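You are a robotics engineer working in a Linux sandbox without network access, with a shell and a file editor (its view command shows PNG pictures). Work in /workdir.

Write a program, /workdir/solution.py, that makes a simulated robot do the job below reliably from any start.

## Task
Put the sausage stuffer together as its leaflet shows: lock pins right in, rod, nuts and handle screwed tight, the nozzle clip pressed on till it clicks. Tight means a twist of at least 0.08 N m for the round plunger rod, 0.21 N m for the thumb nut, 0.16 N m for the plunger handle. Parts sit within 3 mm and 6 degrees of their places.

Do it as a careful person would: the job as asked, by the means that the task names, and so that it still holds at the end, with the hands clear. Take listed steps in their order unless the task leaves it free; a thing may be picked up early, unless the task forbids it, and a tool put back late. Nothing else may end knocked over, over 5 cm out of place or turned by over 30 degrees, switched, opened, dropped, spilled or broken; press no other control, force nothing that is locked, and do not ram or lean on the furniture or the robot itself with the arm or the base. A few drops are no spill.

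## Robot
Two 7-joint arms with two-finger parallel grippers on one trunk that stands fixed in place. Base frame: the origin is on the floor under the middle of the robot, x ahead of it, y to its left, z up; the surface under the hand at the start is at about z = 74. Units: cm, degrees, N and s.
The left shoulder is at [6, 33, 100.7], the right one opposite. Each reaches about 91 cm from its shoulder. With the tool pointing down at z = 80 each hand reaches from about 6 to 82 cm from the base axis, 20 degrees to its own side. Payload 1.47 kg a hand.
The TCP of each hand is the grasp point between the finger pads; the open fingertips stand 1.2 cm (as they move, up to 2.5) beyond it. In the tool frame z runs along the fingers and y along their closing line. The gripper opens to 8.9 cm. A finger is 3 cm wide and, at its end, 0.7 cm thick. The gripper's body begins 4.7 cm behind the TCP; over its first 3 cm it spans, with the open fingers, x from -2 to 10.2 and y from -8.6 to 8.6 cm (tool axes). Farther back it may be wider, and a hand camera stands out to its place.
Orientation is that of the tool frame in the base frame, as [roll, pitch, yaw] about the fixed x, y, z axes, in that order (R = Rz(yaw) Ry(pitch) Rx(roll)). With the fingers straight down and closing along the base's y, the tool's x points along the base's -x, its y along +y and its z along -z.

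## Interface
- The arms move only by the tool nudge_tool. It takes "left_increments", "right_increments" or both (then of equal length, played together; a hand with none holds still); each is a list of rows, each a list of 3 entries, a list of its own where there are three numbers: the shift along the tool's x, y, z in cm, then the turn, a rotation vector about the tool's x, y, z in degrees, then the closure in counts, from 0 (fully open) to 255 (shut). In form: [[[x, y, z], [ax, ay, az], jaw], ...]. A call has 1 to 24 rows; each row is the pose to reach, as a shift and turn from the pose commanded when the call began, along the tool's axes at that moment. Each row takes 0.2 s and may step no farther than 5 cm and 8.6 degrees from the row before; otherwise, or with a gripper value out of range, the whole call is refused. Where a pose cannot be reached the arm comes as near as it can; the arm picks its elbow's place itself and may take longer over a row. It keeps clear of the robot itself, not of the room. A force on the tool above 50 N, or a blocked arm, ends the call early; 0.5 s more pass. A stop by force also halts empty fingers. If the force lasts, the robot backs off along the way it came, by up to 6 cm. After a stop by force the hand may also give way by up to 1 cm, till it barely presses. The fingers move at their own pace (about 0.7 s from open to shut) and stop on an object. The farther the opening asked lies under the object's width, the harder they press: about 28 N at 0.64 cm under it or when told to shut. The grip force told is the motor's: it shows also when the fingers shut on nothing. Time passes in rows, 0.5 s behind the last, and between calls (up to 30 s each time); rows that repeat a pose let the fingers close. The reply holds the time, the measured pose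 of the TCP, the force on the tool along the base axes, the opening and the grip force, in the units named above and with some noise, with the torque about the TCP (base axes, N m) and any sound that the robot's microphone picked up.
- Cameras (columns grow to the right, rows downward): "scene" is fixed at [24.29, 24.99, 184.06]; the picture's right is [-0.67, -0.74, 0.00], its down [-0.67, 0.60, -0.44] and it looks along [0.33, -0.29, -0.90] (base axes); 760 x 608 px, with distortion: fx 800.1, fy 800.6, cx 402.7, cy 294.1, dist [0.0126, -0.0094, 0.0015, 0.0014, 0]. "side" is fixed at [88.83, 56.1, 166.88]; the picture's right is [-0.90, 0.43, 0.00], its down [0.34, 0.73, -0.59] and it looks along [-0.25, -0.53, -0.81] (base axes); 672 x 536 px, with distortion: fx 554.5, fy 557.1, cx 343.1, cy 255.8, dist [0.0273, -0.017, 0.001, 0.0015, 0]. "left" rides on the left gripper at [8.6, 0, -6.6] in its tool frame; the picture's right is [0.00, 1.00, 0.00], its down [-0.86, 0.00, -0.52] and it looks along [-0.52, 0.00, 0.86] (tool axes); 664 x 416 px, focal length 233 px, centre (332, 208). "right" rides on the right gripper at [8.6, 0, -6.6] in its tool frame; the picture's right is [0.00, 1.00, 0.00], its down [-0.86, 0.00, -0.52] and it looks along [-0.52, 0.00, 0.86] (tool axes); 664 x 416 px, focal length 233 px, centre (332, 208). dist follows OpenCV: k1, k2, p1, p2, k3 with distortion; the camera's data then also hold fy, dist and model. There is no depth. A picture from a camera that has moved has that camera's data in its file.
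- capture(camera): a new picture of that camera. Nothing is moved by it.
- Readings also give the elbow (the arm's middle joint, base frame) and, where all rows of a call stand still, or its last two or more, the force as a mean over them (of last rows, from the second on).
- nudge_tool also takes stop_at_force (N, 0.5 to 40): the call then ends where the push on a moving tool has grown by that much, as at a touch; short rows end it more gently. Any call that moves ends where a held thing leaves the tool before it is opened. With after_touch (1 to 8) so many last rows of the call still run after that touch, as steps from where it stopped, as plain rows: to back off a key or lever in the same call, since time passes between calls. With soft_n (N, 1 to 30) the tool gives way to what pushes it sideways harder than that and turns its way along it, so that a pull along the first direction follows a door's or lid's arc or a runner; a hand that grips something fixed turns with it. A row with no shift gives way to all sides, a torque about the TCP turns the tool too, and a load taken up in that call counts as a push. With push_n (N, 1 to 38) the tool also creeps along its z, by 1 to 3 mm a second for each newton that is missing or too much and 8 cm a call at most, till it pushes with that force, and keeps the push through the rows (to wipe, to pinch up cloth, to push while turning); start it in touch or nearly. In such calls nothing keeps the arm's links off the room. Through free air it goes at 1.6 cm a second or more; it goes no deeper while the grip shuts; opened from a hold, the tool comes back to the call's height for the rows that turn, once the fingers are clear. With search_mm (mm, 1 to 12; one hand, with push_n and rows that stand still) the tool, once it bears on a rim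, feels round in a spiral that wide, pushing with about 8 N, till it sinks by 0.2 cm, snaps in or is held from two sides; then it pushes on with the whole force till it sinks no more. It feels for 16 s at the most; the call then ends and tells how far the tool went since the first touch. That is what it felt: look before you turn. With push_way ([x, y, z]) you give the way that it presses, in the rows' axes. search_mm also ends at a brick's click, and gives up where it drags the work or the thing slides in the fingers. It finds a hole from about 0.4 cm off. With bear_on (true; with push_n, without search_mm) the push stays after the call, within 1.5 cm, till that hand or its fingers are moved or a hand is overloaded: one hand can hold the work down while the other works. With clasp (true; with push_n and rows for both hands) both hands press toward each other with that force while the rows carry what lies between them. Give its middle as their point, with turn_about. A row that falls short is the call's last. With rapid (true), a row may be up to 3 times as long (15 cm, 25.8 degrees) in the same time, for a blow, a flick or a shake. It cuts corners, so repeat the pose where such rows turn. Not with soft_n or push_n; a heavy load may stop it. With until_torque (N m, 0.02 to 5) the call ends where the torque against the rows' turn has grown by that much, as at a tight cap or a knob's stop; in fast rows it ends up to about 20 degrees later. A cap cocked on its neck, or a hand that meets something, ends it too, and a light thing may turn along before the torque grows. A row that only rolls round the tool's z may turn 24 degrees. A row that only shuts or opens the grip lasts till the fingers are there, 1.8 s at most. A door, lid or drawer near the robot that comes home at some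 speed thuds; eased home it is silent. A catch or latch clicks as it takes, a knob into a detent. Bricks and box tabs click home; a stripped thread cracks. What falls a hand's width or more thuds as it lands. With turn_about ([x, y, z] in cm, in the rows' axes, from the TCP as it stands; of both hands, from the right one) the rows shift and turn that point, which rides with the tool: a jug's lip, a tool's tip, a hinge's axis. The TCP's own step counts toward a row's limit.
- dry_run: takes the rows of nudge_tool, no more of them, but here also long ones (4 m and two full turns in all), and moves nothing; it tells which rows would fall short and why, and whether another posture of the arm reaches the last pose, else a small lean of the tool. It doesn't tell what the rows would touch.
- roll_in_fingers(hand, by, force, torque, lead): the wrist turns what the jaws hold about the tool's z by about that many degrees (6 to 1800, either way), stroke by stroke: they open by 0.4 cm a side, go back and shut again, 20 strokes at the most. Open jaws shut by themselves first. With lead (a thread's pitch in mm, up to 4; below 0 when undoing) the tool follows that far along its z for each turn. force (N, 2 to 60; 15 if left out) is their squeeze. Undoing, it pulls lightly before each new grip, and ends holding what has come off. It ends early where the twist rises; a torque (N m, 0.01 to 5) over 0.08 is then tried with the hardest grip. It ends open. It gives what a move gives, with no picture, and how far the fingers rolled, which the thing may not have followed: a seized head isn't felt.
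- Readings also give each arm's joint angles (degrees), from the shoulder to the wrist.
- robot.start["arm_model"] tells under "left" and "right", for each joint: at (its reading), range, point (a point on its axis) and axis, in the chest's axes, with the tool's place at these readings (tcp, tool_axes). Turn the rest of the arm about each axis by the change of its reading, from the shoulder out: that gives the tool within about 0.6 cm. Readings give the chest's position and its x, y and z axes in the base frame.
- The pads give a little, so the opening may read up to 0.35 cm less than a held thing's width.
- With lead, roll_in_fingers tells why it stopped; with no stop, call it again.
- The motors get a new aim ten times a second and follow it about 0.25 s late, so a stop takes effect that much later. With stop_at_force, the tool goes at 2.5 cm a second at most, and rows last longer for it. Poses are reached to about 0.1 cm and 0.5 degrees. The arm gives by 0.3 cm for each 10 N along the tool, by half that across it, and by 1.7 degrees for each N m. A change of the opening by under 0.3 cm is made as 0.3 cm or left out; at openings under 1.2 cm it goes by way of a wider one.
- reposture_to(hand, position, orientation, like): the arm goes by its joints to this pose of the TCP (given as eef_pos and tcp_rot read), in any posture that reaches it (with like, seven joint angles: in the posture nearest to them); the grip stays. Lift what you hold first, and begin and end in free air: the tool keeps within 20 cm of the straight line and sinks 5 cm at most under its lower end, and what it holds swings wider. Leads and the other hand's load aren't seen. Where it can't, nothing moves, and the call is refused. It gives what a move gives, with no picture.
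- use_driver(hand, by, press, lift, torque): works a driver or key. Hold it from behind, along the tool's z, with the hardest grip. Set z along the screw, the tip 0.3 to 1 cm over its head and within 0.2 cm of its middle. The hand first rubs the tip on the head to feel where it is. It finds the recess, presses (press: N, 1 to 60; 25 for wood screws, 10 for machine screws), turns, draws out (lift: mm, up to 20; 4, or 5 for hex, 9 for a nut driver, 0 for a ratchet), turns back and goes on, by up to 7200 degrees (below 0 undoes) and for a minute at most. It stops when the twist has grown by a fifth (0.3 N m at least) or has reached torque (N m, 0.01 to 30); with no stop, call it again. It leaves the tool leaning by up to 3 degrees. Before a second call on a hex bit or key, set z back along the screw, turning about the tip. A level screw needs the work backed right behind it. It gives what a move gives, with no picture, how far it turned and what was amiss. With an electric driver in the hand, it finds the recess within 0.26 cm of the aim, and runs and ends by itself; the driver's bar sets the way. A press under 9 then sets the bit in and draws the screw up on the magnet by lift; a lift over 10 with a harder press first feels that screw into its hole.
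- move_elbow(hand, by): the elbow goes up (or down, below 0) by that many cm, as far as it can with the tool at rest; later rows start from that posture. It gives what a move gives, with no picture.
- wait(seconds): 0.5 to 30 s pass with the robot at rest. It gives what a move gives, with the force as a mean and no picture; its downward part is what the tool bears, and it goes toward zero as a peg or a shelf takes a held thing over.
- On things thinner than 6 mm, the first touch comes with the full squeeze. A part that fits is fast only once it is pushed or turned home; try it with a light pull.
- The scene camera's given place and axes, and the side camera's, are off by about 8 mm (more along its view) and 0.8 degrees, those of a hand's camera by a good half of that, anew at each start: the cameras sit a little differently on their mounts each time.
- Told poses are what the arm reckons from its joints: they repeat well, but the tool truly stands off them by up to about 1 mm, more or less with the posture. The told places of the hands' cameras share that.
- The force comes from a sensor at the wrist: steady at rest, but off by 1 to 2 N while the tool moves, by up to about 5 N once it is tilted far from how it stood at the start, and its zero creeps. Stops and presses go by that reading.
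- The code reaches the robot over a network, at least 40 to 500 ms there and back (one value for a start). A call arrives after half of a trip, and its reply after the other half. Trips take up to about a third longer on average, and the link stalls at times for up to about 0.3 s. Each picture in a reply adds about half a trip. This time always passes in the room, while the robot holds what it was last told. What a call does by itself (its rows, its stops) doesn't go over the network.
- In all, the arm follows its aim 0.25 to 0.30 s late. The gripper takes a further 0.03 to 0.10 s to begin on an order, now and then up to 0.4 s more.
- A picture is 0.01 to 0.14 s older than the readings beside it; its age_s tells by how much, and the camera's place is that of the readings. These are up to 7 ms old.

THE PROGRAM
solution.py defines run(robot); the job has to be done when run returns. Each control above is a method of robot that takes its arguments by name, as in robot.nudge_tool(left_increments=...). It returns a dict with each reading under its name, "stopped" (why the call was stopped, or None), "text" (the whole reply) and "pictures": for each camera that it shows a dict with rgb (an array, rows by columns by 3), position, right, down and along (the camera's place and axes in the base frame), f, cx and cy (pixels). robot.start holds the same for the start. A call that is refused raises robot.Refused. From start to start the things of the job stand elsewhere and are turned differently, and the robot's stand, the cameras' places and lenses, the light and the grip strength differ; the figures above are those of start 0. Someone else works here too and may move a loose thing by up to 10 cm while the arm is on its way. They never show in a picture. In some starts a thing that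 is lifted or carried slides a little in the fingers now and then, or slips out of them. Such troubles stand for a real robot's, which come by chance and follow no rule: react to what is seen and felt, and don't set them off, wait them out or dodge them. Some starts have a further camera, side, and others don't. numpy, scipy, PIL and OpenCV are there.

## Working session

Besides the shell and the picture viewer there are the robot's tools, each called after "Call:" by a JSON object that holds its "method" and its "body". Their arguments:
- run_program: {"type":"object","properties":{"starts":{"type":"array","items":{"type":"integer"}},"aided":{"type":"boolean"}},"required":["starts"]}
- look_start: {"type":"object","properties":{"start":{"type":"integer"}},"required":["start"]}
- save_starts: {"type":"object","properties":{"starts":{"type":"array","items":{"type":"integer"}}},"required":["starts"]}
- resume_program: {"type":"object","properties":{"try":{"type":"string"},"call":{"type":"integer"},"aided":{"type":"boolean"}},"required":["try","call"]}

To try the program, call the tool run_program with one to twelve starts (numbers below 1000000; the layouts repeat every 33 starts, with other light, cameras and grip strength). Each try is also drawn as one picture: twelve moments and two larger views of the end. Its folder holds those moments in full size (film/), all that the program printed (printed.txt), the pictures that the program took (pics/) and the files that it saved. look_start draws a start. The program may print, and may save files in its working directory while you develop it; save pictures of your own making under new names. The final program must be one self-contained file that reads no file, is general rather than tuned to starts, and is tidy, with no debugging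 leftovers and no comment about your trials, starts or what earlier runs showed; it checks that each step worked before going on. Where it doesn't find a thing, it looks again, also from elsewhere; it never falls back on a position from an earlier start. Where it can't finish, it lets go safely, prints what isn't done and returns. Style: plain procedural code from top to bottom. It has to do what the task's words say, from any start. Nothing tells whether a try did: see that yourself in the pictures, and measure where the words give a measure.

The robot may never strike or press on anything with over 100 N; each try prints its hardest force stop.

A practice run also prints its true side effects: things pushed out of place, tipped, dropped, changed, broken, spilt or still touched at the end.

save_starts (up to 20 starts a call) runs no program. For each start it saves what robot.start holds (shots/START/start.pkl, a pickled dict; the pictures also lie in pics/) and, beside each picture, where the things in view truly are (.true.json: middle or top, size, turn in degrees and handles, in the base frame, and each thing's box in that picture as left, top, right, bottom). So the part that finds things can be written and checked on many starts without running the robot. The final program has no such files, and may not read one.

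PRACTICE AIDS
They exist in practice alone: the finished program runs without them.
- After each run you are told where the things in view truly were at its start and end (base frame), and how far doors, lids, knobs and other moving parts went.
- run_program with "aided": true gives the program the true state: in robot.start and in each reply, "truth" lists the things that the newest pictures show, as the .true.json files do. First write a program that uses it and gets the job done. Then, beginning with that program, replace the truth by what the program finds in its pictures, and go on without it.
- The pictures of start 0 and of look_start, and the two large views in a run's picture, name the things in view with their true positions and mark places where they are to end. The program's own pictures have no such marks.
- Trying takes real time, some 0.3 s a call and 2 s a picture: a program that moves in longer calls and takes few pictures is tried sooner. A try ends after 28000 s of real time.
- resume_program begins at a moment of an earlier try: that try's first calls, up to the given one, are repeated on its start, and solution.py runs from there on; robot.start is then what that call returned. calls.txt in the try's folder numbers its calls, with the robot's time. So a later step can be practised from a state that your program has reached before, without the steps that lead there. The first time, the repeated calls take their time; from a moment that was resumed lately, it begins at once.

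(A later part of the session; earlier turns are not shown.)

```bash
cd /workdir && cat src/60_grasp.py src/65_survey.py src/66_locate.py
```

```text
# ---------------------------------------------------------------- choosing a grip
# A hold is a point of a part, the axis along which the fingers close on it, its width there,
# the room to leave on each side, how far below the point the pads may go, and a cost.

HOLDS = {
    "base": [((0, 0, 6.8), Y, 8.0, 0.44, 0.6, 0)],
    "gasket": [((0, 4.26, 0.29), Y, 0.92, 0.7, 0.2, 0)],
    "seal": [((0, 3.49, 0.39), Y, 1.03, 0.55, 0.17, 0)],
    "piston": [((0, 0, 2.75), Y, 2.4, 1.0, 0.55, 0)],
    "rod": [((0, 0, 10.6), Y, 1.4, 0.8, 0.9, 0), ((0, 0, 8.0), Y, 1.4, 0.8, 2, 1), ((0, 0, 5.5), Y, 1.4, 0.8, 2, 1), ((0, 0, 2.0), Y, 1.4, 0.8, 2, 2)],
    "barrel": [((0, 0, z), Y, 8.7, 0.09, 2.2, cost) for z, cost in ((7, 0), (5.5, 0.5), (8.5, 0.5))],
    "post": [((0, 0, z), axis, 1.4, 0.7, 2, cost) for z, cost in ((9, 0), (11.5, 0.5), (14, 1), (15.3, 1)) for axis in (X, Y)],
    "pin": [((0.9, 0, 0), Y, 1.85, 0.8, 0.8, 0)],
    "crossbar": [((0, y, 0.7), X, 3.2, 0.9, 0.55, abs(y) / 2) for y in (0, 3)] + [((0, 4, 0.7), Z, 1.4, 0.9, 1.4, 1)],
    "nut": [((0, 0, 1.15), Y, 2.94, 0.9, 0.65, 0)],
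    "handle": [((0, 0, 2.1), X, 2.1, 0.9, 1.0, 0), ((0, 0, 1.57), Z, 3.14, 0.9, 0.9, 0), ((0, 3.8, 1.57), Z, 3.14, 0.9, 0.9, 0.5)],
    "nozzle": [((-3.9, 0, 0), Y, 2.15, 0.8, 0.9, 0)],
    "clip": [((0, 0, 0.3), Y, 5.9, 0.7, 0.9, 0), ((0, 0, 0.7), Z, 1.38, 0.5, 0.6, 3), ((0, 0, 0.7), X, 1.38, 0.7, 0.6, 3)],
}
# How far each part goes in, along its way, from where it can first touch.
TRAVELS = {"gasket": 1.4, "piston": 0.2, "seal": 1.0, "rod": 1.35, "barrel": 16.8, "post": 3.3, "pin": 3.0, "crossbar": 5.4,
           "nut": 1.25, "handle": 1.3, "nozzle": 3.7, "clip": 1.4}
LEADING = {"barrel": (0.0, 0, 0), "post": (0.0, 0, 0), "pin": (5.0, 0, 0), "nozzle": (0.0, 0, 0)}
SHORT = {"gasket": 1.6, "seal": 1.0, "pin": 1.4}
STANDOFF = 5.0
MEETING_PLACE = (42, 0, 98)
SCREWED = ("rod", "nut", "handle")
PASSED = ("rod", "post", "crossbar", "handle", "nozzle", "clip", "barrel")


def way_of(name):
    return X if kind_of(name) == "pin" else -Z


def grips_of(name, pose, holds=None):
    """All ways to take a part that lies so."""
    grips, seen = [], set()
    for (point, axis, width, slack, sink, cost), twin in itertools.product(holds or HOLDS[kind_of(name)], SYMMETRIES[kind_of(name)]):
        point, axis = apply(pose @ twin, point), (pose @ twin)[:3, :3] @ axis
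        if abs(axis[2]) > 0.3:
            continue
        easy_tilt, sink = 50 if sink > 0.45 else 8, min(sink, point[2] - BENCH - 0.17)
        for tilt, flip in itertools.product(range(-75, 76, 15), (0, 180)):
            sine, cosine = abs(np.sin(np.radians(tilt))), np.cos(np.radians(tilt))
            inset = min(1.5, max(sink / 2, sink - 1.3 * cosine) / max(sine, 1e-3))
            depth = min(1.5, (sink - inset * sine) / cosine)
            upright = aimed(point, axis * axis[2] - Z, np.cross(Z, axis))
            tool = upright @ turn(y=-tilt) @ shift(np.sign(tilt) * (inset - 1.5), 0, depth - fingertip(width)) @ turn(z=flip)
            key = tuple(np.round(tool[:3].ravel() + 0.013, 1))
            if key not in seen:
                seen.add(key)
                grips.append({"tool": tool, "grip": inverse(tool) @ pose, "width": width, "opening": min(width + 2 * slack, WIDEST),
                              "cost": cost + (tilt / easy_tilt) ** 2 + 0.3 * (1.5 - inset) / sink, "twin": twin})
    return grips


def grip_key(grip):
    """The same for grips that differ only by the part's symmetry."""
    return tuple(np.round((grip["grip"] @ grip["twin"])[:3].ravel() + 0.013, 1))


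def crowding(others, poses, width, in_room=True):
    """The cost of coming close to other things at these poses of the hand; infinite where it would touch."""
    fingers = housing = 4.0
    for tool in poses:
        fingers = min(fingers, gap(others, placed(finger_skin(round(width, 1)), tool)))
        housing = min(housing, housing_gap(others, tool))
        housing = min(housing, gap(ROOM["solids"], placed(linkage_skin(round(width, 1)), tool))) if in_room else housing
        if min(fingers, housing) < 0.08:
            return np.inf
    return 3 * ramp(fingers, 1.0, 0.08) ** 2 + 3 * ramp(housing, 2.0, 0.08) ** 2


def reach_cost(hand, poses):
    spare = min(spare_reach(hand, tool) for tool in poses)
    return np.inf if spare < 0.25 else 2 * ramp(spare, 3, 0.25) ** 2


def lift_of(name):
    """Far enough up to be clear of the rack or of whatever the part lies beside."""
    return 4.5 if kind_of(name) in ("post", "rod") else 2.0


def taking(hand, name, grip, without=()):
    """The cost of taking a part with this grip, and the posture for it."""
    tool = grip["tool"]
    approach = [tool @ shift(z=-back) for back in (0, 2.5, STANDOFF)]
    lifted = shift(z=lift_of(name)) @ tool
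    cost = reach_cost(hand, [tool, lifted, approach[-1]])
    others = np.vstack([solids_of(other for other in places if other not in (name, *without)), parked(OTHER[hand])])
    own = np.vstack([ROOM["solids"], solids_of([name])])
    if cost == np.inf or min(hand_gap(own, pose, grip["opening"]) for pose in approach[:2]) < 0.03:
        return np.inf, None
    cost += max(crowding(others, approach, grip["opening"]), crowding(others, [tool, lifted], grip["width"]))
    if cost == np.inf:
        return np.inf, None
    posture, awkward = best_posture(hand, tool, np.vstack([ROOM["solids"], others]), onward=(approach[-1], lifted))
    return cost + awkward, posture


def leaving(hand, name, grip, goals, back):
    """The cheapest of these goals for a part so gripped, which comes to it from the offset back: cost, goal and posture."""
    others = np.vstack([solids_of(other for other in places if other != name), parked(OTHER[hand])])
    options = []
    for goal in goals:
        tool = goal @ inverse(grip["grip"])
        cost = reach_cost(hand, [tool, shift(*back) @ tool]) if tool[2, 2] < 0.1 else np.inf
        if cost < np.inf:
            options.append((cost + strain(hand, postures_for(hand, tool)).min(initial=np.inf), cost, goal, tool))
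    best = np.inf, None, None
    for bound, cost, goal, tool in sorted(options, key=lambda option: option[0]):
        if bound >= best[0]:
            break
        if hand_gap(ROOM["solids"], shift(z=0.4) @ tool, grip["width"]) < 0.03:
            continue
        cost += crowding(others, [shift(*share * back) @ tool for share in (0, 0.3, 0.6, 1)], grip["width"]) / 2
        if cost < np.inf:
            cost += crowding(others, [tool @ shift(z=-away) for away in (0, 2.5, STANDOFF)], min(grip["width"] + 0.55, WIDEST)) / 2
        if cost < best[0]:
            onward = shift(*back) @ tool, tool @ shift(z=-3.3)
            posture, awkward = best_posture(hand, tool, np.vstack([ROOM["solids"], others]), onward=onward)
            best = min(best, (cost + awkward, goal, posture), key=lambda option: option[0])
    return best


def choose_grip(name, afterwards, hands=HANDS, without=()):
    """The best hand and grip for a part, given afterwards(hand, grip), the cost of what is to be done with it."""
    options = []
    for hand, grip in itertools.product(hands, grips_of(name, places[name])):
        again = sum((name, hand) == earlier[:2] and angle_between(grip["tool"][:3, 2] + grip["tool"][:3, 0], earlier[2]) < 20 for earlier in tried)
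        grip = dict(grip, cost=grip["cost"] + 1.2 * max(again - 1, 0))
        cost = grip["cost"] + reach_cost(hand, [grip["tool"], shift(z=lift_of(name)) @ grip["tool"]])
        if cost < np.inf:
            options.append((cost, hand, grip))
    best, later = {"total": np.inf}, {}
    for bound, hand, grip in sorted(options, key=lambda option: option[0]):
        key = hand, grip_key(grip)
        if bound + later.get(key, 0) >= best["total"]:
            continue
        cost, posture = taking(hand, name, grip, without)
        if cost + grip["cost"] < best["total"] and key not in later:
            later[key] = afterwards(hand, grip)
        if cost + grip["cost"] + later.get(key, 0) < best["total"]:
            best = dict(grip, hand=hand, posture=posture, total=cost + grip["cost"] + later[key])
    return best if best["total"] < np.inf else None


def seat_of(name):
    return places["base"] @ SEATS[name]


def blindness(name, grip, way):
    """The cost of a grip from which the camera cannot watch the part's leading end go in."""
    eye = apply(inverse(grip["grip"]), MOUNT[:3, 3])
    point = np.array(LEADING.get(kind_of(name), (0.0, 0.0, 0.0))) + (kind_of(name) == "barrel") * 4.4 * unit(eye * (1, 1, 0))
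    off_axis, off_middle = angle_between(point - eye, way), angle_between(apply(grip["grip"], point) - MOUNT[:3, 3], MOUNT[:3, 2])
    return 4 * ramp(off_axis, 22, 10) + 4 * ramp(off_axis, 55, 85) ** 2 + 6 * ramp(off_middle, 30, 42)


def on_axis(grip):
    """Whether the wrist can screw a part that is so gripped."""
    return grip["grip"][2, 2] < -0.995 and np.hypot(*grip["grip"][:2, 3]) < 0.6


def seating(hand, name, grip):
    """The best way to bring a part, so gripped, to its seat."""
    kind, seat = kind_of(name), seat_of(name)
    if (kind in SCREWED and not on_axis(grip)) or (kind == "clip" and grip["width"] < 5):
        return np.inf, None, None
    way = seat[:3, :3] @ way_of(name)
    short = SHORT.get(kind, 0)
    goals = [shift(*-short * way) @ seat @ twin for twin in SYMMETRIES[kind]]
    if kind == "rod" and arms[OTHER[hand]]["jaw"] == 255 and OTHER[hand] not in held:
        goals = [goal for goal in goals if (goal @ inverse(grip["grip"]))[:2, 0] @ arms[OTHER[hand]]["pose"][:2, 2] > 0]
    cost, goal, posture = leaving(hand, name, grip, goals, -max(TRAVELS[kind] + 2 - short, 2.5) * way)
    cost += 5 * dead_ends.count((name, hand))
    return cost + (blindness(name, grip, way_of(name)) if kind in LEADING else 0), goal, posture


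def choose_touch(tools, back, width, without, hands=HANDS):
    """The best hand and pose, of these, for a push with empty fingers that comes from the offset back."""
    others = solids_of(name for name in places if name not in without)
    best = {"total": np.inf}
    for hand, (cost, tool) in itertools.product(hands, tools):
        way = [shift(*share * back) @ tool for share in (0, 0.5, 1)]
        cost += reach_cost(hand, way)
        cost += crowding(others, way, width) if cost < best["total"] else np.inf
        if cost < best["total"]:
            posture, awkward = best_posture(hand, tool, np.vstack([ROOM["solids"], others]), onward=way[-1:])
            best = min(best, {"total": cost + awkward, "hand": hand, "tool": tool, "posture": posture}, key=lambda option: option["total"])
    if best["total"] == np.inf:
        raise Trouble(f"no hand can press on the {without[0]}")
    return best["hand"], best["tool"], best["posture"]


def seating_grips(hand, name):
    """The grips with which a hand could fit a part, the best first."""
    costs, grips = {}, []
    for grip in grips_of(name, seat_of(name)):
        key = grip_key(grip)
        if key not in costs:
            costs[key] = grip["cost"] + seating(hand, name, grip)[0]
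        if costs[key] < np.inf:
            grips.append(dict(grip, hand=hand, total=costs[key]))
    return sorted(grips, key=lambda grip: grip["total"])


def meeting(giver, given, wanted):
    """How the part, so gripped, can be passed on into one of the wanted grips: that grip with its place and postures."""
    taker, solids = OTHER[giver], obstacles()
    fingers = moved_solids(joined(pad_shape(given["opening"]), linkage_shape(given["opening"]), HOUSING, CAMERA)["solids"], inverse(given["grip"]))
    pairs = []
    for grip in wanted:
        if len(pairs) < 12 and angle_between(grip["grip"][2, :3], given["grip"][2, :3]) > 70:
            poses = [inverse(grip["grip"]) @ shift(z=-back) for back in (0, 2.5, STANDOFF)]
            pairs += [(grip["total"] + cost, grip) for cost in [crowding(fingers, poses, grip["opening"], False)] if cost < np.inf]
    best = {"total": np.inf}
    for bound, grip in sorted(pairs, key=lambda pair: pair[0])[:3]:
        grips = {giver: given["grip"], taker: grip["grip"]}
        frame = aimed(inverse(grips[taker])[:3, 3], grips["right"][2, :3] - grips["left"][2, :3], (0.6, 0.5, 0.4))
        for spin, swing in itertools.product(range(0, 360, 30), (0, 25, -25)):
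            pose = shift(*MEETING_PLACE) @ turn(x=swing - 90) @ turn(z=spin) @ inverse(frame)
            tools = {hand: pose @ inverse(grips[hand]) for hand in HANDS}
            if all(tool[2, 2] < 0.2 and hand_gap(solids, tool @ shift(z=-2), WIDEST) > 2 for tool in tools.values()):
                postures = {hand: best_posture(hand, tools[hand], solids) for hand in HANDS}
                total = bound + sum(cost for _, cost in postures.values()) / 2
                if total < best["total"]:
                    best = dict(grip, total=total, place=pose, posture=postures[taker][0], offering=postures[giver][0])
    return best


# ---------------------------------------------------------------- looking round

def look_from(hand, tools):
    """Take a picture from the first of these poses that the hand can get to. Returns a list of it, or an empty one."""
    solids = np.vstack([obstacles(), arm_solids(OTHER[hand])])
    for tool in tools:
        if spare_reach(hand, tool) > 1.5 and hand_gap(solids, tool, WIDEST) > 3 and best_posture(hand, tool, solids)[1] < 6:
            travel(hand, tool)
            return [look(hand)]
    return []


def bench_views(hand, offset):
    """Pictures of a hand's half of the bench."""
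    make_way_for(hand)
    if hand not in held:
        set_jaws(hand, WIDEST)
    views = []
    side = np.sign(SHOULDERS[hand][1])
    for x, y, tilt, yaw in ((39, 12, 0, 0), (56, 13, 15, 5), (57, 30, 15, 20), (39, 29, 0, 25)):
        views += look_from(hand, (shift(x - back + offset[0], side * (y + offset[1]), 102 + up) @ turn(z=-side * yaw) @ turn(y=-tilt) @ DOWN
                                  for back, up in ((0, 0), (0, 4), (4, 8), (10, 8))))
    return views


def close_views(hand, point):
    """Pictures of a place from several sides."""
    make_way_for(hand)
    ahead, views = heading(point - SHOULDERS[hand]), []
    for bearing, roll, slants in ((ahead, 0, range(30, 70, 5)), (ahead, 180, range(-10, 40, 5)), (ahead * 2.5, 0, range(55, 80, 5))):
        views += look_from(hand, (viewpoint(point, distance, bearing, slant, roll) for slant in slants for distance in (21, 25)))
    return views


def on_bench(view, grid):
    """The pixels of a grid of points, and which of these the picture shows."""
    seen = apply(inverse(camera_of(view)), grid)
    pixels = pixels_of(view, seen)
    shown = (seen[..., 2] > 1) & (pixels > 0).all(-1) & (pixels < view["shades"].shape[1::-1]).all(-1)
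    shown[shown] = ~hidden(view["robot"], camera_of(view)[:3, 3], grid[shown], margin=-0.3)
    return pixels, shown


def find_wall(view):
    """The wall stands where the bench's wood ends on the right, and no nearer than the elbow is now."""
    ys = np.arange(-42, -70, -0.2)
    pixels, shown = on_bench(view, np.stack(np.meshgrid(np.arange(30, 60), ys, BENCH), axis=-1)[:, :, 0])
    shades = sample(view["shades"], pixels)
    warmth = np.ma.median(np.ma.array(shades[..., 1:].sum(2) / (shades[..., 0] + 12), mask=~shown), axis=1)
    edge = ys[3 + (warmth[:-6] - warmth[6:]).argmax()]
    set_wall(0)
    set_wall(min(edge, wall_room("right", arms["right"]["joints"])[0]))


# ---------------------------------------------------------------- finding the things

CELL = 4.0
IN_CELL = np.array([(x, y, 0) for x, y in itertools.product(np.arange(-1.75, 2, 0.5), repeat=2)])
RAISED = {"gasket": 1.2, "seal": 1.2, "nozzle": 1.0, "post": 0.8, "rod": 0.8}      # by their rails, cradle and rack
LYING, LEANING = (0.6, 0.6, 0.05, 0, 0, 6), (0.6, 0.6, 0.5, 8, 8, 6)
WELL_SEEN = 0.55
LARGEST_FIRST = ("base", "post 1", "post 2", "rod", "barrel", "piston", "nozzle", "gasket", "seal", "crossbar", "handle", "clip",
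                 "pin 1", "pin 2", "nut 1", "nut 2")


def edge_maps(view):
    """For eight outward directions and each colour, how clearly the picture shows such an edge near every other pixel."""
    if "maps" not in view:
        planes = cv2.GaussianBlur(np.dstack([view["shades"], view["colours"]]), (0, 0), 0.7)
        down, right = np.gradient(planes, axis=(0, 1))
        maps = []
        for cosine, sine in about_z(np.arange(0, 360, 45))[:, :2, 0].astype(np.float32):
            out, along = cosine * right + sine * down, cosine * down[..., :3] - sine * right[..., :3]
            clear = np.maximum(np.linalg.norm(out[..., :3], axis=2) - 0.7 * np.linalg.norm(along, axis=2), 0) / (planes[..., 0] + 12)
            tint = 0.3 + 0.9 * np.clip(-3 * out[..., 3:], -0.2, 0.8)
            tint[..., STEEL] = 0.7
            maps.append(cv2.GaussianBlur(cv2.dilate(tint * (clear / (clear + 0.04))[..., None], np.ones((3, 3))), (0, 0), 1.3)[::2, ::2])
        view["maps"] = (np.array(maps) - 0.6 * cv2.GaussianBlur(np.mean(maps, axis=0), (0, 0), 4)).astype(np.float16)
    return view["maps"]


def map_index(view, points):
    pixels = pixels_of(view, apply(inverse(camera_of(view)), points))[..., ::-1]
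    return np.moveaxis(np.clip(pixels / 2 + 0.5, 0, np.array(edge_maps(view).shape[1:3]) - 1).astype(int), -1, 0)


def views_of(point, views, others, count):
    """The nearest views that show a point."""
    showing = [view for view in views if on_bench(view, point[None])[1][0] and not hidden(others, camera_of(view)[:3, 3], point[None])[0]]
    return sorted(showing, key=lambda view: np.linalg.norm(camera_of(view)[:3, 3] - point))[:count]


def support(model, pose, views):
    """How well the pictures bear out a pose, for each small shift of it within its cell."""
    total, count = np.zeros(len(IN_CELL)), 12
    for view in views:
        edge = outline(view, model, pose, model["solids"][:0], thin=1 + len(model["edges"]) // 160)
        rows, columns = map_index(view, apply(pose, edge["points"]) + IN_CELL[:, None])
        total += edge_maps(view)[np.round(heading(edge["normals"].T) / 45).astype(int) % 8, rows, columns, edge["colour"]].sum(1, dtype=float)
        count += len(edge["points"])
    return total / count


def turned(name, rests):
    """These rests in all headings that look different."""
    kind, poses = kind_of(name), []
    size = np.linalg.norm(part_skin(kind)[:, :3] - middle_of(name), axis=1).max()
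    for rest in rests:
        twins = [rest @ twin @ inverse(rest) for twin in SYMMETRIES.get(kind, ()) if kind != "base"]
        period = min([heading(twin[:, 0]) % 360 for twin in twins[1:] if twin[2, 2] > 0.999], default=360)
        count = 1 if period < 20 else int(period * np.clip(size / 90, 1 / 22, 1 / 9)) + 1
        poses += [turn(z=period * step / count) @ rest for step in range(count)]
    return poses


def taken_up(name, pose):
    """Whether another thing is known to be where this one would lie."""
    others = solids_of(other for other in places if other != name)
    offsets = [apply(inverse(places[other]) @ pose, middle_of(name)) for other in places if kind_of(other) == "leaflet" and other != name]
    return any(x > 0 and abs(y) < 23 for x, y, _ in offsets) or np.mean(distances(others, apply(pose, part_skin(kind_of(name))[:, :3])).min(0, initial=9) < 0.15) > 0.35


def sweep(name, poses, views, xs=(24, 98), ys=(-60, 54)):
    """The likeliest places of a thing that lies in one of these poses, the best first."""
    model, others, found = shape_of(name), solids_of(other for other in places if other != name), []
    colour = np.bincount(model["edges"][:, 13].astype(int), minlength=6).dot(np.diag((0.01, 1, 1, 1, 1, 1))).argmax()
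    for x, y in itertools.product(np.arange(*xs, CELL), np.arange(max(ys[0], ROOM["wall"] + 3), ys[1], CELL)):
        point = apply(shift(x, y) @ poses[0], middle_of(name))
        near = views_of(point + Z, views, others, 3)
        if near and (len(poses) < 5 or np.mean([edge_maps(view)[(..., *map_index(view, point + 1.7 * IN_CELL), colour)].max() for view in near]) > 0.3):
            for pose in poses:
                scores = support(model, shift(x, y) @ pose, near)
                found.append((scores.max(), shift(*IN_CELL[scores.argmax()] + (x, y, 0)) @ pose))
    best = []
    for _, pose in sorted(found, key=lambda pair: -pair[0]):
        if len(best) < 8 and all(apart(other, pose) > 1.5 for other in best) and not taken_up(name, pose):
            best.append(pose)
    return best


def judged(name, pose, views, spread=LYING):
    """Fit a thing to the nearest pictures. Returns its pose and how well they show it."""
    middle, others = apply(pose, middle_of(name)), solids_of(other for other in places if other != name)
    pose, share = fit_pose(shape_of(name), pose, views_of(middle + Z, views, others, 5), others, spread, shift(*middle), 2)
    return pose, 0.0 if taken_up(name, pose) else share


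def belief(name, pose, share):
    """A lost part is more likely near where it was than far from there."""
    return share - (0.12 * ramp(np.linalg.norm(pose[:2, 3] - lost[name][:2]), 15, 50) if share and name in lost else 0)


def best_judged(name, poses, views, spread=LYING):
    return max((judged(name, pose, views, spread) for pose in poses), key=lambda result: belief(name, *result), default=(None, 0.0))


def find(name, views):
    """Search for a part: lying as it does in the kit, then in any other way, then on its seat or on top of something."""
    rests, kind = rests_of(name), kind_of(name)
    usual = [shift(z=RAISED[kind]) @ resting(name, np.eye(4))] if kind in RAISED else rests[:1]
    pose, share = best_judged(name, sweep(name, turned(name, usual), views), views)
    for more, spread in ((rests[kind not in RAISED:], LYING), ([shift(z=1.4) @ rest for rest in rests], LEANING)):
        if share < 0.72 and more:
            seats = [seat_of(name) @ shift(z=up) @ turn(z=angle) for up in (0, 0.7) for angle in range(0, 180, 20 if kind == "handle" else 180)]
            poses = sweep(name, turned(name, more), views) + seats
            other, better = best_judged(name, poses, views, spread)
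            if belief(name, other, better) > belief(name, pose, share) + (0.08 if spread == LEANING else 0.02):
                pose, share = other, better
    if share > WELL_SEEN:
        places[name] = pose
        del lost[name]
        places.update({part: seat_of(part) for part in fitted if name == "base"})


def look_again(name, view, spread=ON_BENCH):
    """Where a close picture shows a part, which may have been moved, and how well. The rack is fitted as a whole, as its parts hide each other."""
    racked = [part for part in IN_RACK if {part, "rack"} <= set(places) and distances(solids_of(["rack"]), [apply(places[part], Z)]).min() < 0]
    if name in racked and refit_group(["rack"] + racked, view, (0.3, 0.3, 0.05, 0, 0, 1.5)) > 0.45:
        return refit(name, [view], (0.08, 0.08, 0.02, 0, 0, 3))[0], 1.0
    pose, share = refit(name, [view], spread)
    if share < 0.72 and spread == ON_BENCH:
        x, y, _ = apply(places[name], middle_of(name))
        nearby = sweep(name, turned(name, [shift(-x, -y) @ places[name]]), [view], (x - 12, x + 13), (y - 12, y + 13))
        other, better = best_judged(name, nearby, [view])
        if better > max(share + 0.15, WELL_SEEN):
            return other, better
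    return pose, share


def take_stock(views):
    """Check each loose part against the pictures, and search for those that are not where they were."""
    for name in loose_parts():
        pose, share = judged(name, places[name], views)
        if share > WELL_SEEN:
            places[name] = pose
        elif 0 < share < 0.4:
            note_lost(name, places[name])
    for name in LARGEST_FIRST:
        if name in lost:
            find(name, views)


def find_lost():
    """Look over the whole bench and then closely where a part was last, and again from elsewhere, till all are found."""
    for offset in ((0, 0), (5, -7), (-4, 7)):
        places.update({"missing " + name: shift(*point[:2], BENCH + 1.5 + 2 * middle_of(name)[2]) for name, point in lost.items()})
        views = bench_views("left", offset) + bench_views("right", offset)
        for point in lost.values() if any(offset) else ():
            views += close_views("left", np.r_[point[:2], BENCH + 2]) + close_views("right", np.r_[point[:2], BENCH + 2])
        for name in lost:
            del places["missing " + name]
        take_stock(views)
        if not lost:
            return
    raise Trouble("the " + " and the ".join(lost) + " cannot be found")


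def find_base(views):
    """The base is the first thing to be found, as it tells how the cameras sit on the hands."""
    for pose in sweep("base", turned("base", rests_of("base")), views)[:3]:
        places["base"] = pose
        mounts.update({hand: MOUNT for hand in HANDS})
        calibrate(views)
        pose, share = best_judged("base", [places["base"] @ twin for twin in TWO_WAYS], views)
        if share > WELL_SEEN:
            places["base"] = pose
            return True
    places.clear()
    return False


def find_fixtures(views):
    """The leaflets, and the rack with what stands in it."""
    for name in ("leaflet 1", "leaflet 2"):
        poses = [resting(name, turn(z=yaw)) for yaw in range(-18, 19, 3)]
        pose, share = best_judged(name, sweep(name, poses, views, (68, 98), (-40, 84)), views)
        places.update({name: pose} if share > 0.45 else {})
    pose, share = best_judged("full_rack", sweep("full_rack", turned("full_rack", rests_of("full_rack")), views), views)
    if share > 0.45:
        places.update({name: pose @ stand for name, stand in IN_RACK.items()}, rack=pose)


def survey():
    """Find everything on the bench."""
    views = []
    for offset in ((0, 0), (5, -7), (-4, 7)):
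        places.clear()
        places["unknown"] = shift(z=BENCH)
        views += bench_views("left", offset) + bench_views("right", offset)
        del places["unknown"]
        if find_base(views):
            break
    else:
        raise Trouble("the base cannot be found")
    find_fixtures(views)
    lost.update({name: np.array(MEETING_PLACE) for name in SEATS if name not in places})
    take_stock(views)
    if lost:
        find_lost()
    gasket, seal = places["gasket"][:3, 3], places["seal"][:3, 3]
    places["rails"] = shift(*(0.53 * gasket + 0.47 * seal)[:2], BENCH) @ turn(z=heading(gasket - seal) - 90)
    places["cradle"] = shift(*places["nozzle"][:2, 3], BENCH) @ turn(z=heading(places["nozzle"][:3, 0]))
    for hand in ("right", "left"):
        views += close_views(hand, apply(places["base"], (-1, 0, 4)))
    calibrate(views)
    for kind in ("post", "pin", "nut"):
        places[kind + " 2"], places[kind + " 1"] = sorted((places[kind + " 1"], places[kind + " 2"]), key=lambda pose: pose[1, 3])
```

```bash
cd /workdir && cat src/70_handling.py
```

```text
# ---------------------------------------------------------------- taking and putting

def grasp(name, grip, spread=ON_BENCH):
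    """Go to a part, look at it once more, and close the fingers on it."""
    hand = grip["hand"]
    tried.append((name, hand, grip["tool"][:3, 2] + grip["tool"][:3, 0]))
    set_jaws(hand, grip["opening"])
    travel(hand, grip["tool"] @ shift(z=-STANDOFF), grip["posture"])
    pose, share = look_again(name, look(hand), spread)
    if share > 0.35:
        places[name] = pose
    elif spread != IN_AIR:
        note_lost(name, places[name])
        raise Trouble(f"the {name} is not where it was")
    tool = places[name] @ inverse(grip["grip"])
    if apart(grip["tool"], tool) > 1.5:
        raise Trouble(f"the {name} has moved")
    glide(hand, tool @ shift(z=1 - STANDOFF))
    if not glide(hand, tool, 0.5, stop_at_force=8):
        raise Trouble(f"the fingers met something on their way to the {name}")
    set_jaws(hand, 0)
    if not -0.5 < arms[hand]["width"] - grip["width"] < 0.4:
        set_jaws(hand, grip["opening"])
        raise Trouble(f"the fingers did not close on the {name} as they should")
    arms[hand].update(gripped=arms[hand]["width"], threaded=False)


def note_grip(name, grip):
    offset = (inverse(arms[grip["hand"]]["pose"]) @ places.pop(name))[:3, 3] - grip["grip"][:3, 3]
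    held[grip["hand"]] = name, shift(offset[0], 0, offset[2]) @ grip["grip"]


def take(name, grip):
    """Pick a part up and see how it lies in the fingers."""
    hand = grip["hand"]
    make_way_for(hand)
    grasp(name, grip)
    note_grip(name, grip)
    if not draw_out(hand, lift_of(name) * Z):
        raise Trouble(f"the {name} does not come away")
    check_grip(look(hand))


def draw_out(hand, offset):
    """Move the part in the hand by an offset, or leave it where it is if something holds it. Returns whether it came."""
    start = arms[hand]["aim"]
    if glide(hand, shift(*offset) @ start, 0.5, stop_at_force=12) or not arms[hand]["stopped"]:
        return True
    glide(hand, start, 0.3, stop_at_force=20)
    let_go(hand)
    return False


def check_grip(view):
    """Note how the part lies in the fingers. Returns whether it has slid in them or cannot be made out."""
    hand = view["hand"]
    name, before = held[hand]
    grip, share = refit_held(view)
    if share < 0.8:
        far, better = refit_held(view, SWUNG if share < 0.4 else SLID, 30, 1)
        across = np.linalg.norm(np.cross((far - grip)[:3, 3], unit(MOUNT[:3, 3])))
        if better > share + (0.13 if across > 0.3 else 0.25):
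            grip, share = far, better
    if share < 0.3:
        return True
    held[hand] = name, grip
    change = step_between(before, grip)
    return np.linalg.norm(change[:3]) > 0.7 or np.linalg.norm(change[3:]) > 6


def grip_of(hand):
    return {"grip": held[hand][1], "width": arms[hand]["width"], "opening": min(arms[hand]["width"] + 1.2, WIDEST)}


def draw_back(hand, opening=1.2):
    """Open the fingers by so much and draw them back."""
    set_jaws(hand, arms[hand]["width"] + opening)
    glide(hand, arms[hand]["aim"] @ shift(z=-STANDOFF), 0.8)


def let_go(hand):
    name, grip = held.pop(hand)
    places[name] = arms[hand]["pose"] @ grip
    draw_back(hand, 0.65 if kind_of(name) in ("pin", "seal", "gasket") else 1.2)


def hand_over(giver, plan):
    """Pass a part to the other hand."""
    taker, name = OTHER[giver], held[giver][0]
    make_way_for(giver)
    travel(giver, plan["place"] @ inverse(held[giver][1]), plan["offering"])
    check_grip(look(giver))
    load = held.pop(giver)
    places[name] = arms[giver]["pose"] @ load[1]
    try:
        grasp(name, dict(plan, tool=places[name] @ inverse(plan["grip"])), IN_AIR)
    except Trouble:
        lost.pop(name, None)
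        places.pop(name, None)
        held[giver] = load
        raise
    note_grip(name, plan)
    draw_back(giver)
    check_grip(look(taker))
    make_way_for(taker)


def work_room(base):
    """The room that the hands need round the base and under the nozzle."""
    return moved_solids(joined(box((-7.5, 7.5), (-12.5, 12.5), (0, 6)), box((-16, 0), (-4, 4), (0, 6)))["solids"], base)


def free_spots(name, rest, keep_free):
    """Poses on the open bench for a part that is to lie so, in several headings."""
    solids, spots = np.vstack([solids_of(other for other in places if other != name), keep_free]), []
    side = np.clip(places[name][1, 3], -20, 20) if name in places else 0
    headings = turned(name, [rest])
    for pose in headings[::1 + len(headings) // 9]:
        options, chosen = [], []
        for x, y in itertools.product(range(36, 70, 3), range(-33, 40, 3)):
            balls = placed(part_skin(kind_of(name)), shift(x, y) @ pose)
            space = gap(solids, balls) if balls[:, 0].min() > 31 and balls[:, 1].min() > ROOM["wall"] + 9 else 0
            options += [(2 * (4 - space) + np.hypot(x - 48, y - side) / 10, x, y)] if space > 1.5 else []
        for cost, x, y in sorted(options):
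            if len(chosen) < (3 if len(headings) > 1 else 8) and all(np.hypot(x - u, y - v) > 8 for _, u, v in chosen):
                chosen.append((cost, x, y))
        spots += [(cost, shift(x, y) @ pose) for cost, x, y in chosen]
    return spots


def good_spots(name, rest, base, keep_free):
    """Free spots, each with the cost of fitting the part from there when its turn has come, the best first."""
    spots, rated, now, costs = free_spots(name, rest, np.vstack([keep_free, work_room(base)])), [], dict(places), {}

    def afterwards(hand, grip):
        if (hand, grip_key(grip)) not in costs:
            costs[hand, grip_key(grip)] = seating(hand, name, grip)[0]
        return costs[hand, grip_key(grip)]

    places.update({step: base @ SEATS[step] for step in ("base",) + STEPS[:STEPS.index(name)] if step not in fitted})
    for cost, spot in spots:
        places[name] = spot
        grip = choose_grip(name, afterwards)
        rated.append((cost / 2 + (grip["total"] if grip else 20 + abs(spot[1, 3]) / 3), spot))
    places.clear()
    places.update(now)
    return sorted(rated, key=lambda pair: pair[0])


def spot_groups(name, rests, base, keep_free):
    """Groups of spots for a part, each with its cost; those of the handiest rest and the least cost come first."""
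    for rest in rests:
        rated = good_spots(name, rest, base, keep_free)
        for start, end in ((0, 2), (2, 6), (6, 40)):
            if rated[start:end]:
                yield rated[start][0], [spot for _, spot in rated[start:end]]


def put_down(hand, spots):
    """Lay the part in the hand on the best of these spots."""
    name = held[hand][0]
    make_way_for(hand)
    for _ in range(3):
        _, spot, posture = leaving(hand, name, grip_of(hand), spots, 2.5 * Z)
        if spot is None:
            raise Trouble(f"there is nowhere to put the {name} down")
        travel(hand, shift(z=2.5) @ spot @ inverse(held[hand][1]), posture)
        if not check_grip(look(hand)):
            break
    glide(hand, shift(z=0.6) @ spot @ inverse(held[hand][1]), 0.8, stop_at_force=5)
    glide(hand, shift(z=-0.3) @ spot @ inverse(held[hand][1]), 0.2, stop_at_force=3)
    let_go(hand)
    places[name] = spot
    places[name], share = look_again(name, look(hand))
    if share < 0.4:
        note_lost(name, spot)
        raise Trouble(f"the {name} did not stay where it was put")


def move_part(name, rests, base, keep_free, limit=np.inf):
    """Move a loose part to a free spot that costs less than the limit. Returns whether there was a way."""
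    for cost, spots in spot_groups(name, rests, base, keep_free):
        grip = choose_grip(name, lambda hand, grip: leaving(hand, name, grip, spots, 2.5 * Z)[0]) if cost < limit else None
        if grip and grip["total"] < 9:
            take(name, grip)
            put_down(grip["hand"], spots)
            return True
    return False


def put_aside(name, base, keep_free):
    if not move_part(name, [resting(name, places[name])], base, keep_free):
        raise Trouble(f"the {name} cannot be moved out of the way")


def set_down(hand):
    """Lay down the part in the hand."""
    name = held[hand][0]
    groups = spot_groups(name, rests_of(name) + [resting(name, load_pose(hand))], places["base"], solids_of([]))
    put_down(hand, next((spots for _, spots in groups if leaving(hand, name, grip_of(hand), spots, 2.5 * Z)[0] < 9), []))


def loose_parts():
    return [name for name in places if name in SEATS and name not in ["base"] + fitted]


def plan_pickup(name, without=()):
    """The best grip for a part: to fit it at once, else to pass it to the other hand."""
    grip = choose_grip(name, lambda hand, grip: seating(hand, name, grip)[0], without=without)
    if grip is None and kind_of(name) in PASSED:
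        wanted = {hand: seating_grips(OTHER[hand], name) for hand in HANDS}
        grip = choose_grip(name, lambda hand, grip: meeting(hand, grip, wanted[hand])["total"], without=without)
    return grip


def pick_up(name):
    """Take a part, or its twin if that is easier to get at; or else clear the way to it, or lay it down better."""
    for twin in [other for other in loose_parts() if kind_of(other) == kind_of(name) and other != name] + [name]:
        grip = plan_pickup(name)
        if grip:
            break
        places[name], places[twin] = places[twin], places[name]
    if grip:
        if grip["total"] < 7.5 or kind_of(name) in PASSED[:2] or not move_part(name, rests_of(name)[:1], places["base"], solids_of([]), grip["total"] - 2):
            take(name, grip)
        return
    movable = [other for other in loose_parts() if other != name and kind_of(other) not in ("post", "rod")]
    movable.sort(key=lambda other: gap(solids_of([other]), np.r_[places[name][:3, 3] - (6, 0, 0), 20][None]))
    if move_part(name, rests_of(name), places["base"], solids_of([]), 20):
        return
    for without in [[other] for other in movable[:3]] + [movable]:
        grip = plan_pickup(name, without) or choose_grip(name, lambda hand, grip: 0, without=without)
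        if grip:
            hand = joined(pad_shape(grip["opening"]), linkage_shape(grip["opening"]), HOUSING, CAMERA, tube(6, -40, -15))
            needed = np.vstack([moved_solids(hand["solids"], grip["tool"] @ shift(z=-back)) for back in (0, STANDOFF)])
            spaces = {other: gap(needed, placed(part_skin(kind_of(other)), places[other])) for other in without}
            if spaces and min(spaces.values()) < 1:
                return put_aside(min(spaces, key=spaces.get), places["base"], needed)
    if not move_part(name, rests_of(name), places["base"], solids_of([])):
        raise Trouble(f"no hand can get at the {name}")


def fetch(name):
    """Get a part into a hand so that it can be fitted, and return that hand."""
    for _ in range(7):
        hand, part = next(((hand, held[hand][0]) for hand in held), (None, None))
        if hand is None:
            pick_up(name)
        elif part == name and seating(hand, name, grip_of(hand))[0] < np.inf:
            return hand
        else:
            plan = meeting(hand, grip_of(hand), seating_grips(OTHER[hand], name) if part == name and kind_of(name) in PASSED else [])
            if plan["total"] < np.inf:
                hand_over(hand, plan)
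            else:
                set_down(hand)
    raise Trouble(f"no hand gets a good grip on the {name}")


def swept_by_base(goal):
    step = step_between(places["base"], goal)
    plate = box((-6.6, 6.6), (-10.8, 10.8), (0, 6))["solids"]
    return np.vstack([moved_solids(plate, stepped(places["base"], step * share)) for share in np.linspace(0, 1, 5)])


def in_the_way(solids, space):
    return [name for name in places if name != "base" and gap(solids, placed(part_skin(kind_of(name)), places[name])) < space]


def base_goal():
    """Where both hands reach down on to the finished stuffer, with the least clearing up to get it there."""
    best = np.inf, None
    for x, y in itertools.product(range(56, 67), range(-8, 11)):
        goal = shift(x, y, places["base"][2, 3])
        cost = np.linalg.norm(goal[:2, 3] - places["base"][:2, 3]) / 10
        spare = np.array([spare_reach(hand, goal @ shift(z=29.3) @ DOWN) for hand in HANDS])
        cost += np.sum(3.5 * ramp(spare, 3.8, 0.3) ** 2 + 20 * (spare < 0.4))
        if cost < best[0]:
            swept = swept_by_base(goal)
            cost += sum(1 if name in SEATS else 0.5 for name in in_the_way(swept, 2.2)) + 99 * any(name not in SEATS for name in in_the_way(swept, 0.8))
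            best = min(best, (cost, goal), key=lambda pair: pair[0])
    return best[1]


def bring_base_near():
    """The base is too heavy to lift, so it is slid along the bench."""
    for hand in list(held):
        set_down(hand)
    goal = base_goal()
    if apart(places["base"], goal) < 1.5:
        return
    swept = swept_by_base(goal)
    for name in loose_parts():
        if name in in_the_way(np.vstack([swept, work_room(goal)]) if name == "clip" else swept, 2.2):
            put_aside(name, goal, swept)
    way = [stepped(places["base"], step_between(places["base"], goal) * share) for share in (0.25, 0.5, 0.75, 1)]
    grip = choose_grip("base", lambda hand, grip: sum(leaving(hand, "base", grip, [pose], 0 * Z)[0] for pose in way) / 4)
    if grip is None:
        raise Trouble("no hand can slide the base nearer")
    hand = grip["hand"]
    make_way_for(hand)
    grasp("base", grip)
    held[hand] = "base", inverse(arms[hand]["pose"]) @ places.pop("base")
    glide(hand, goal @ inverse(held[hand][1]), 0.6)
    let_go(hand)
    places["base"] = levelled(places["base"], goal[2, 3])
    places["base"], share = look_again("base", look(hand))
    if share < 0.5:
        note_lost("base", places["base"])
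        raise Trouble("the base is not where it was slid to")
```

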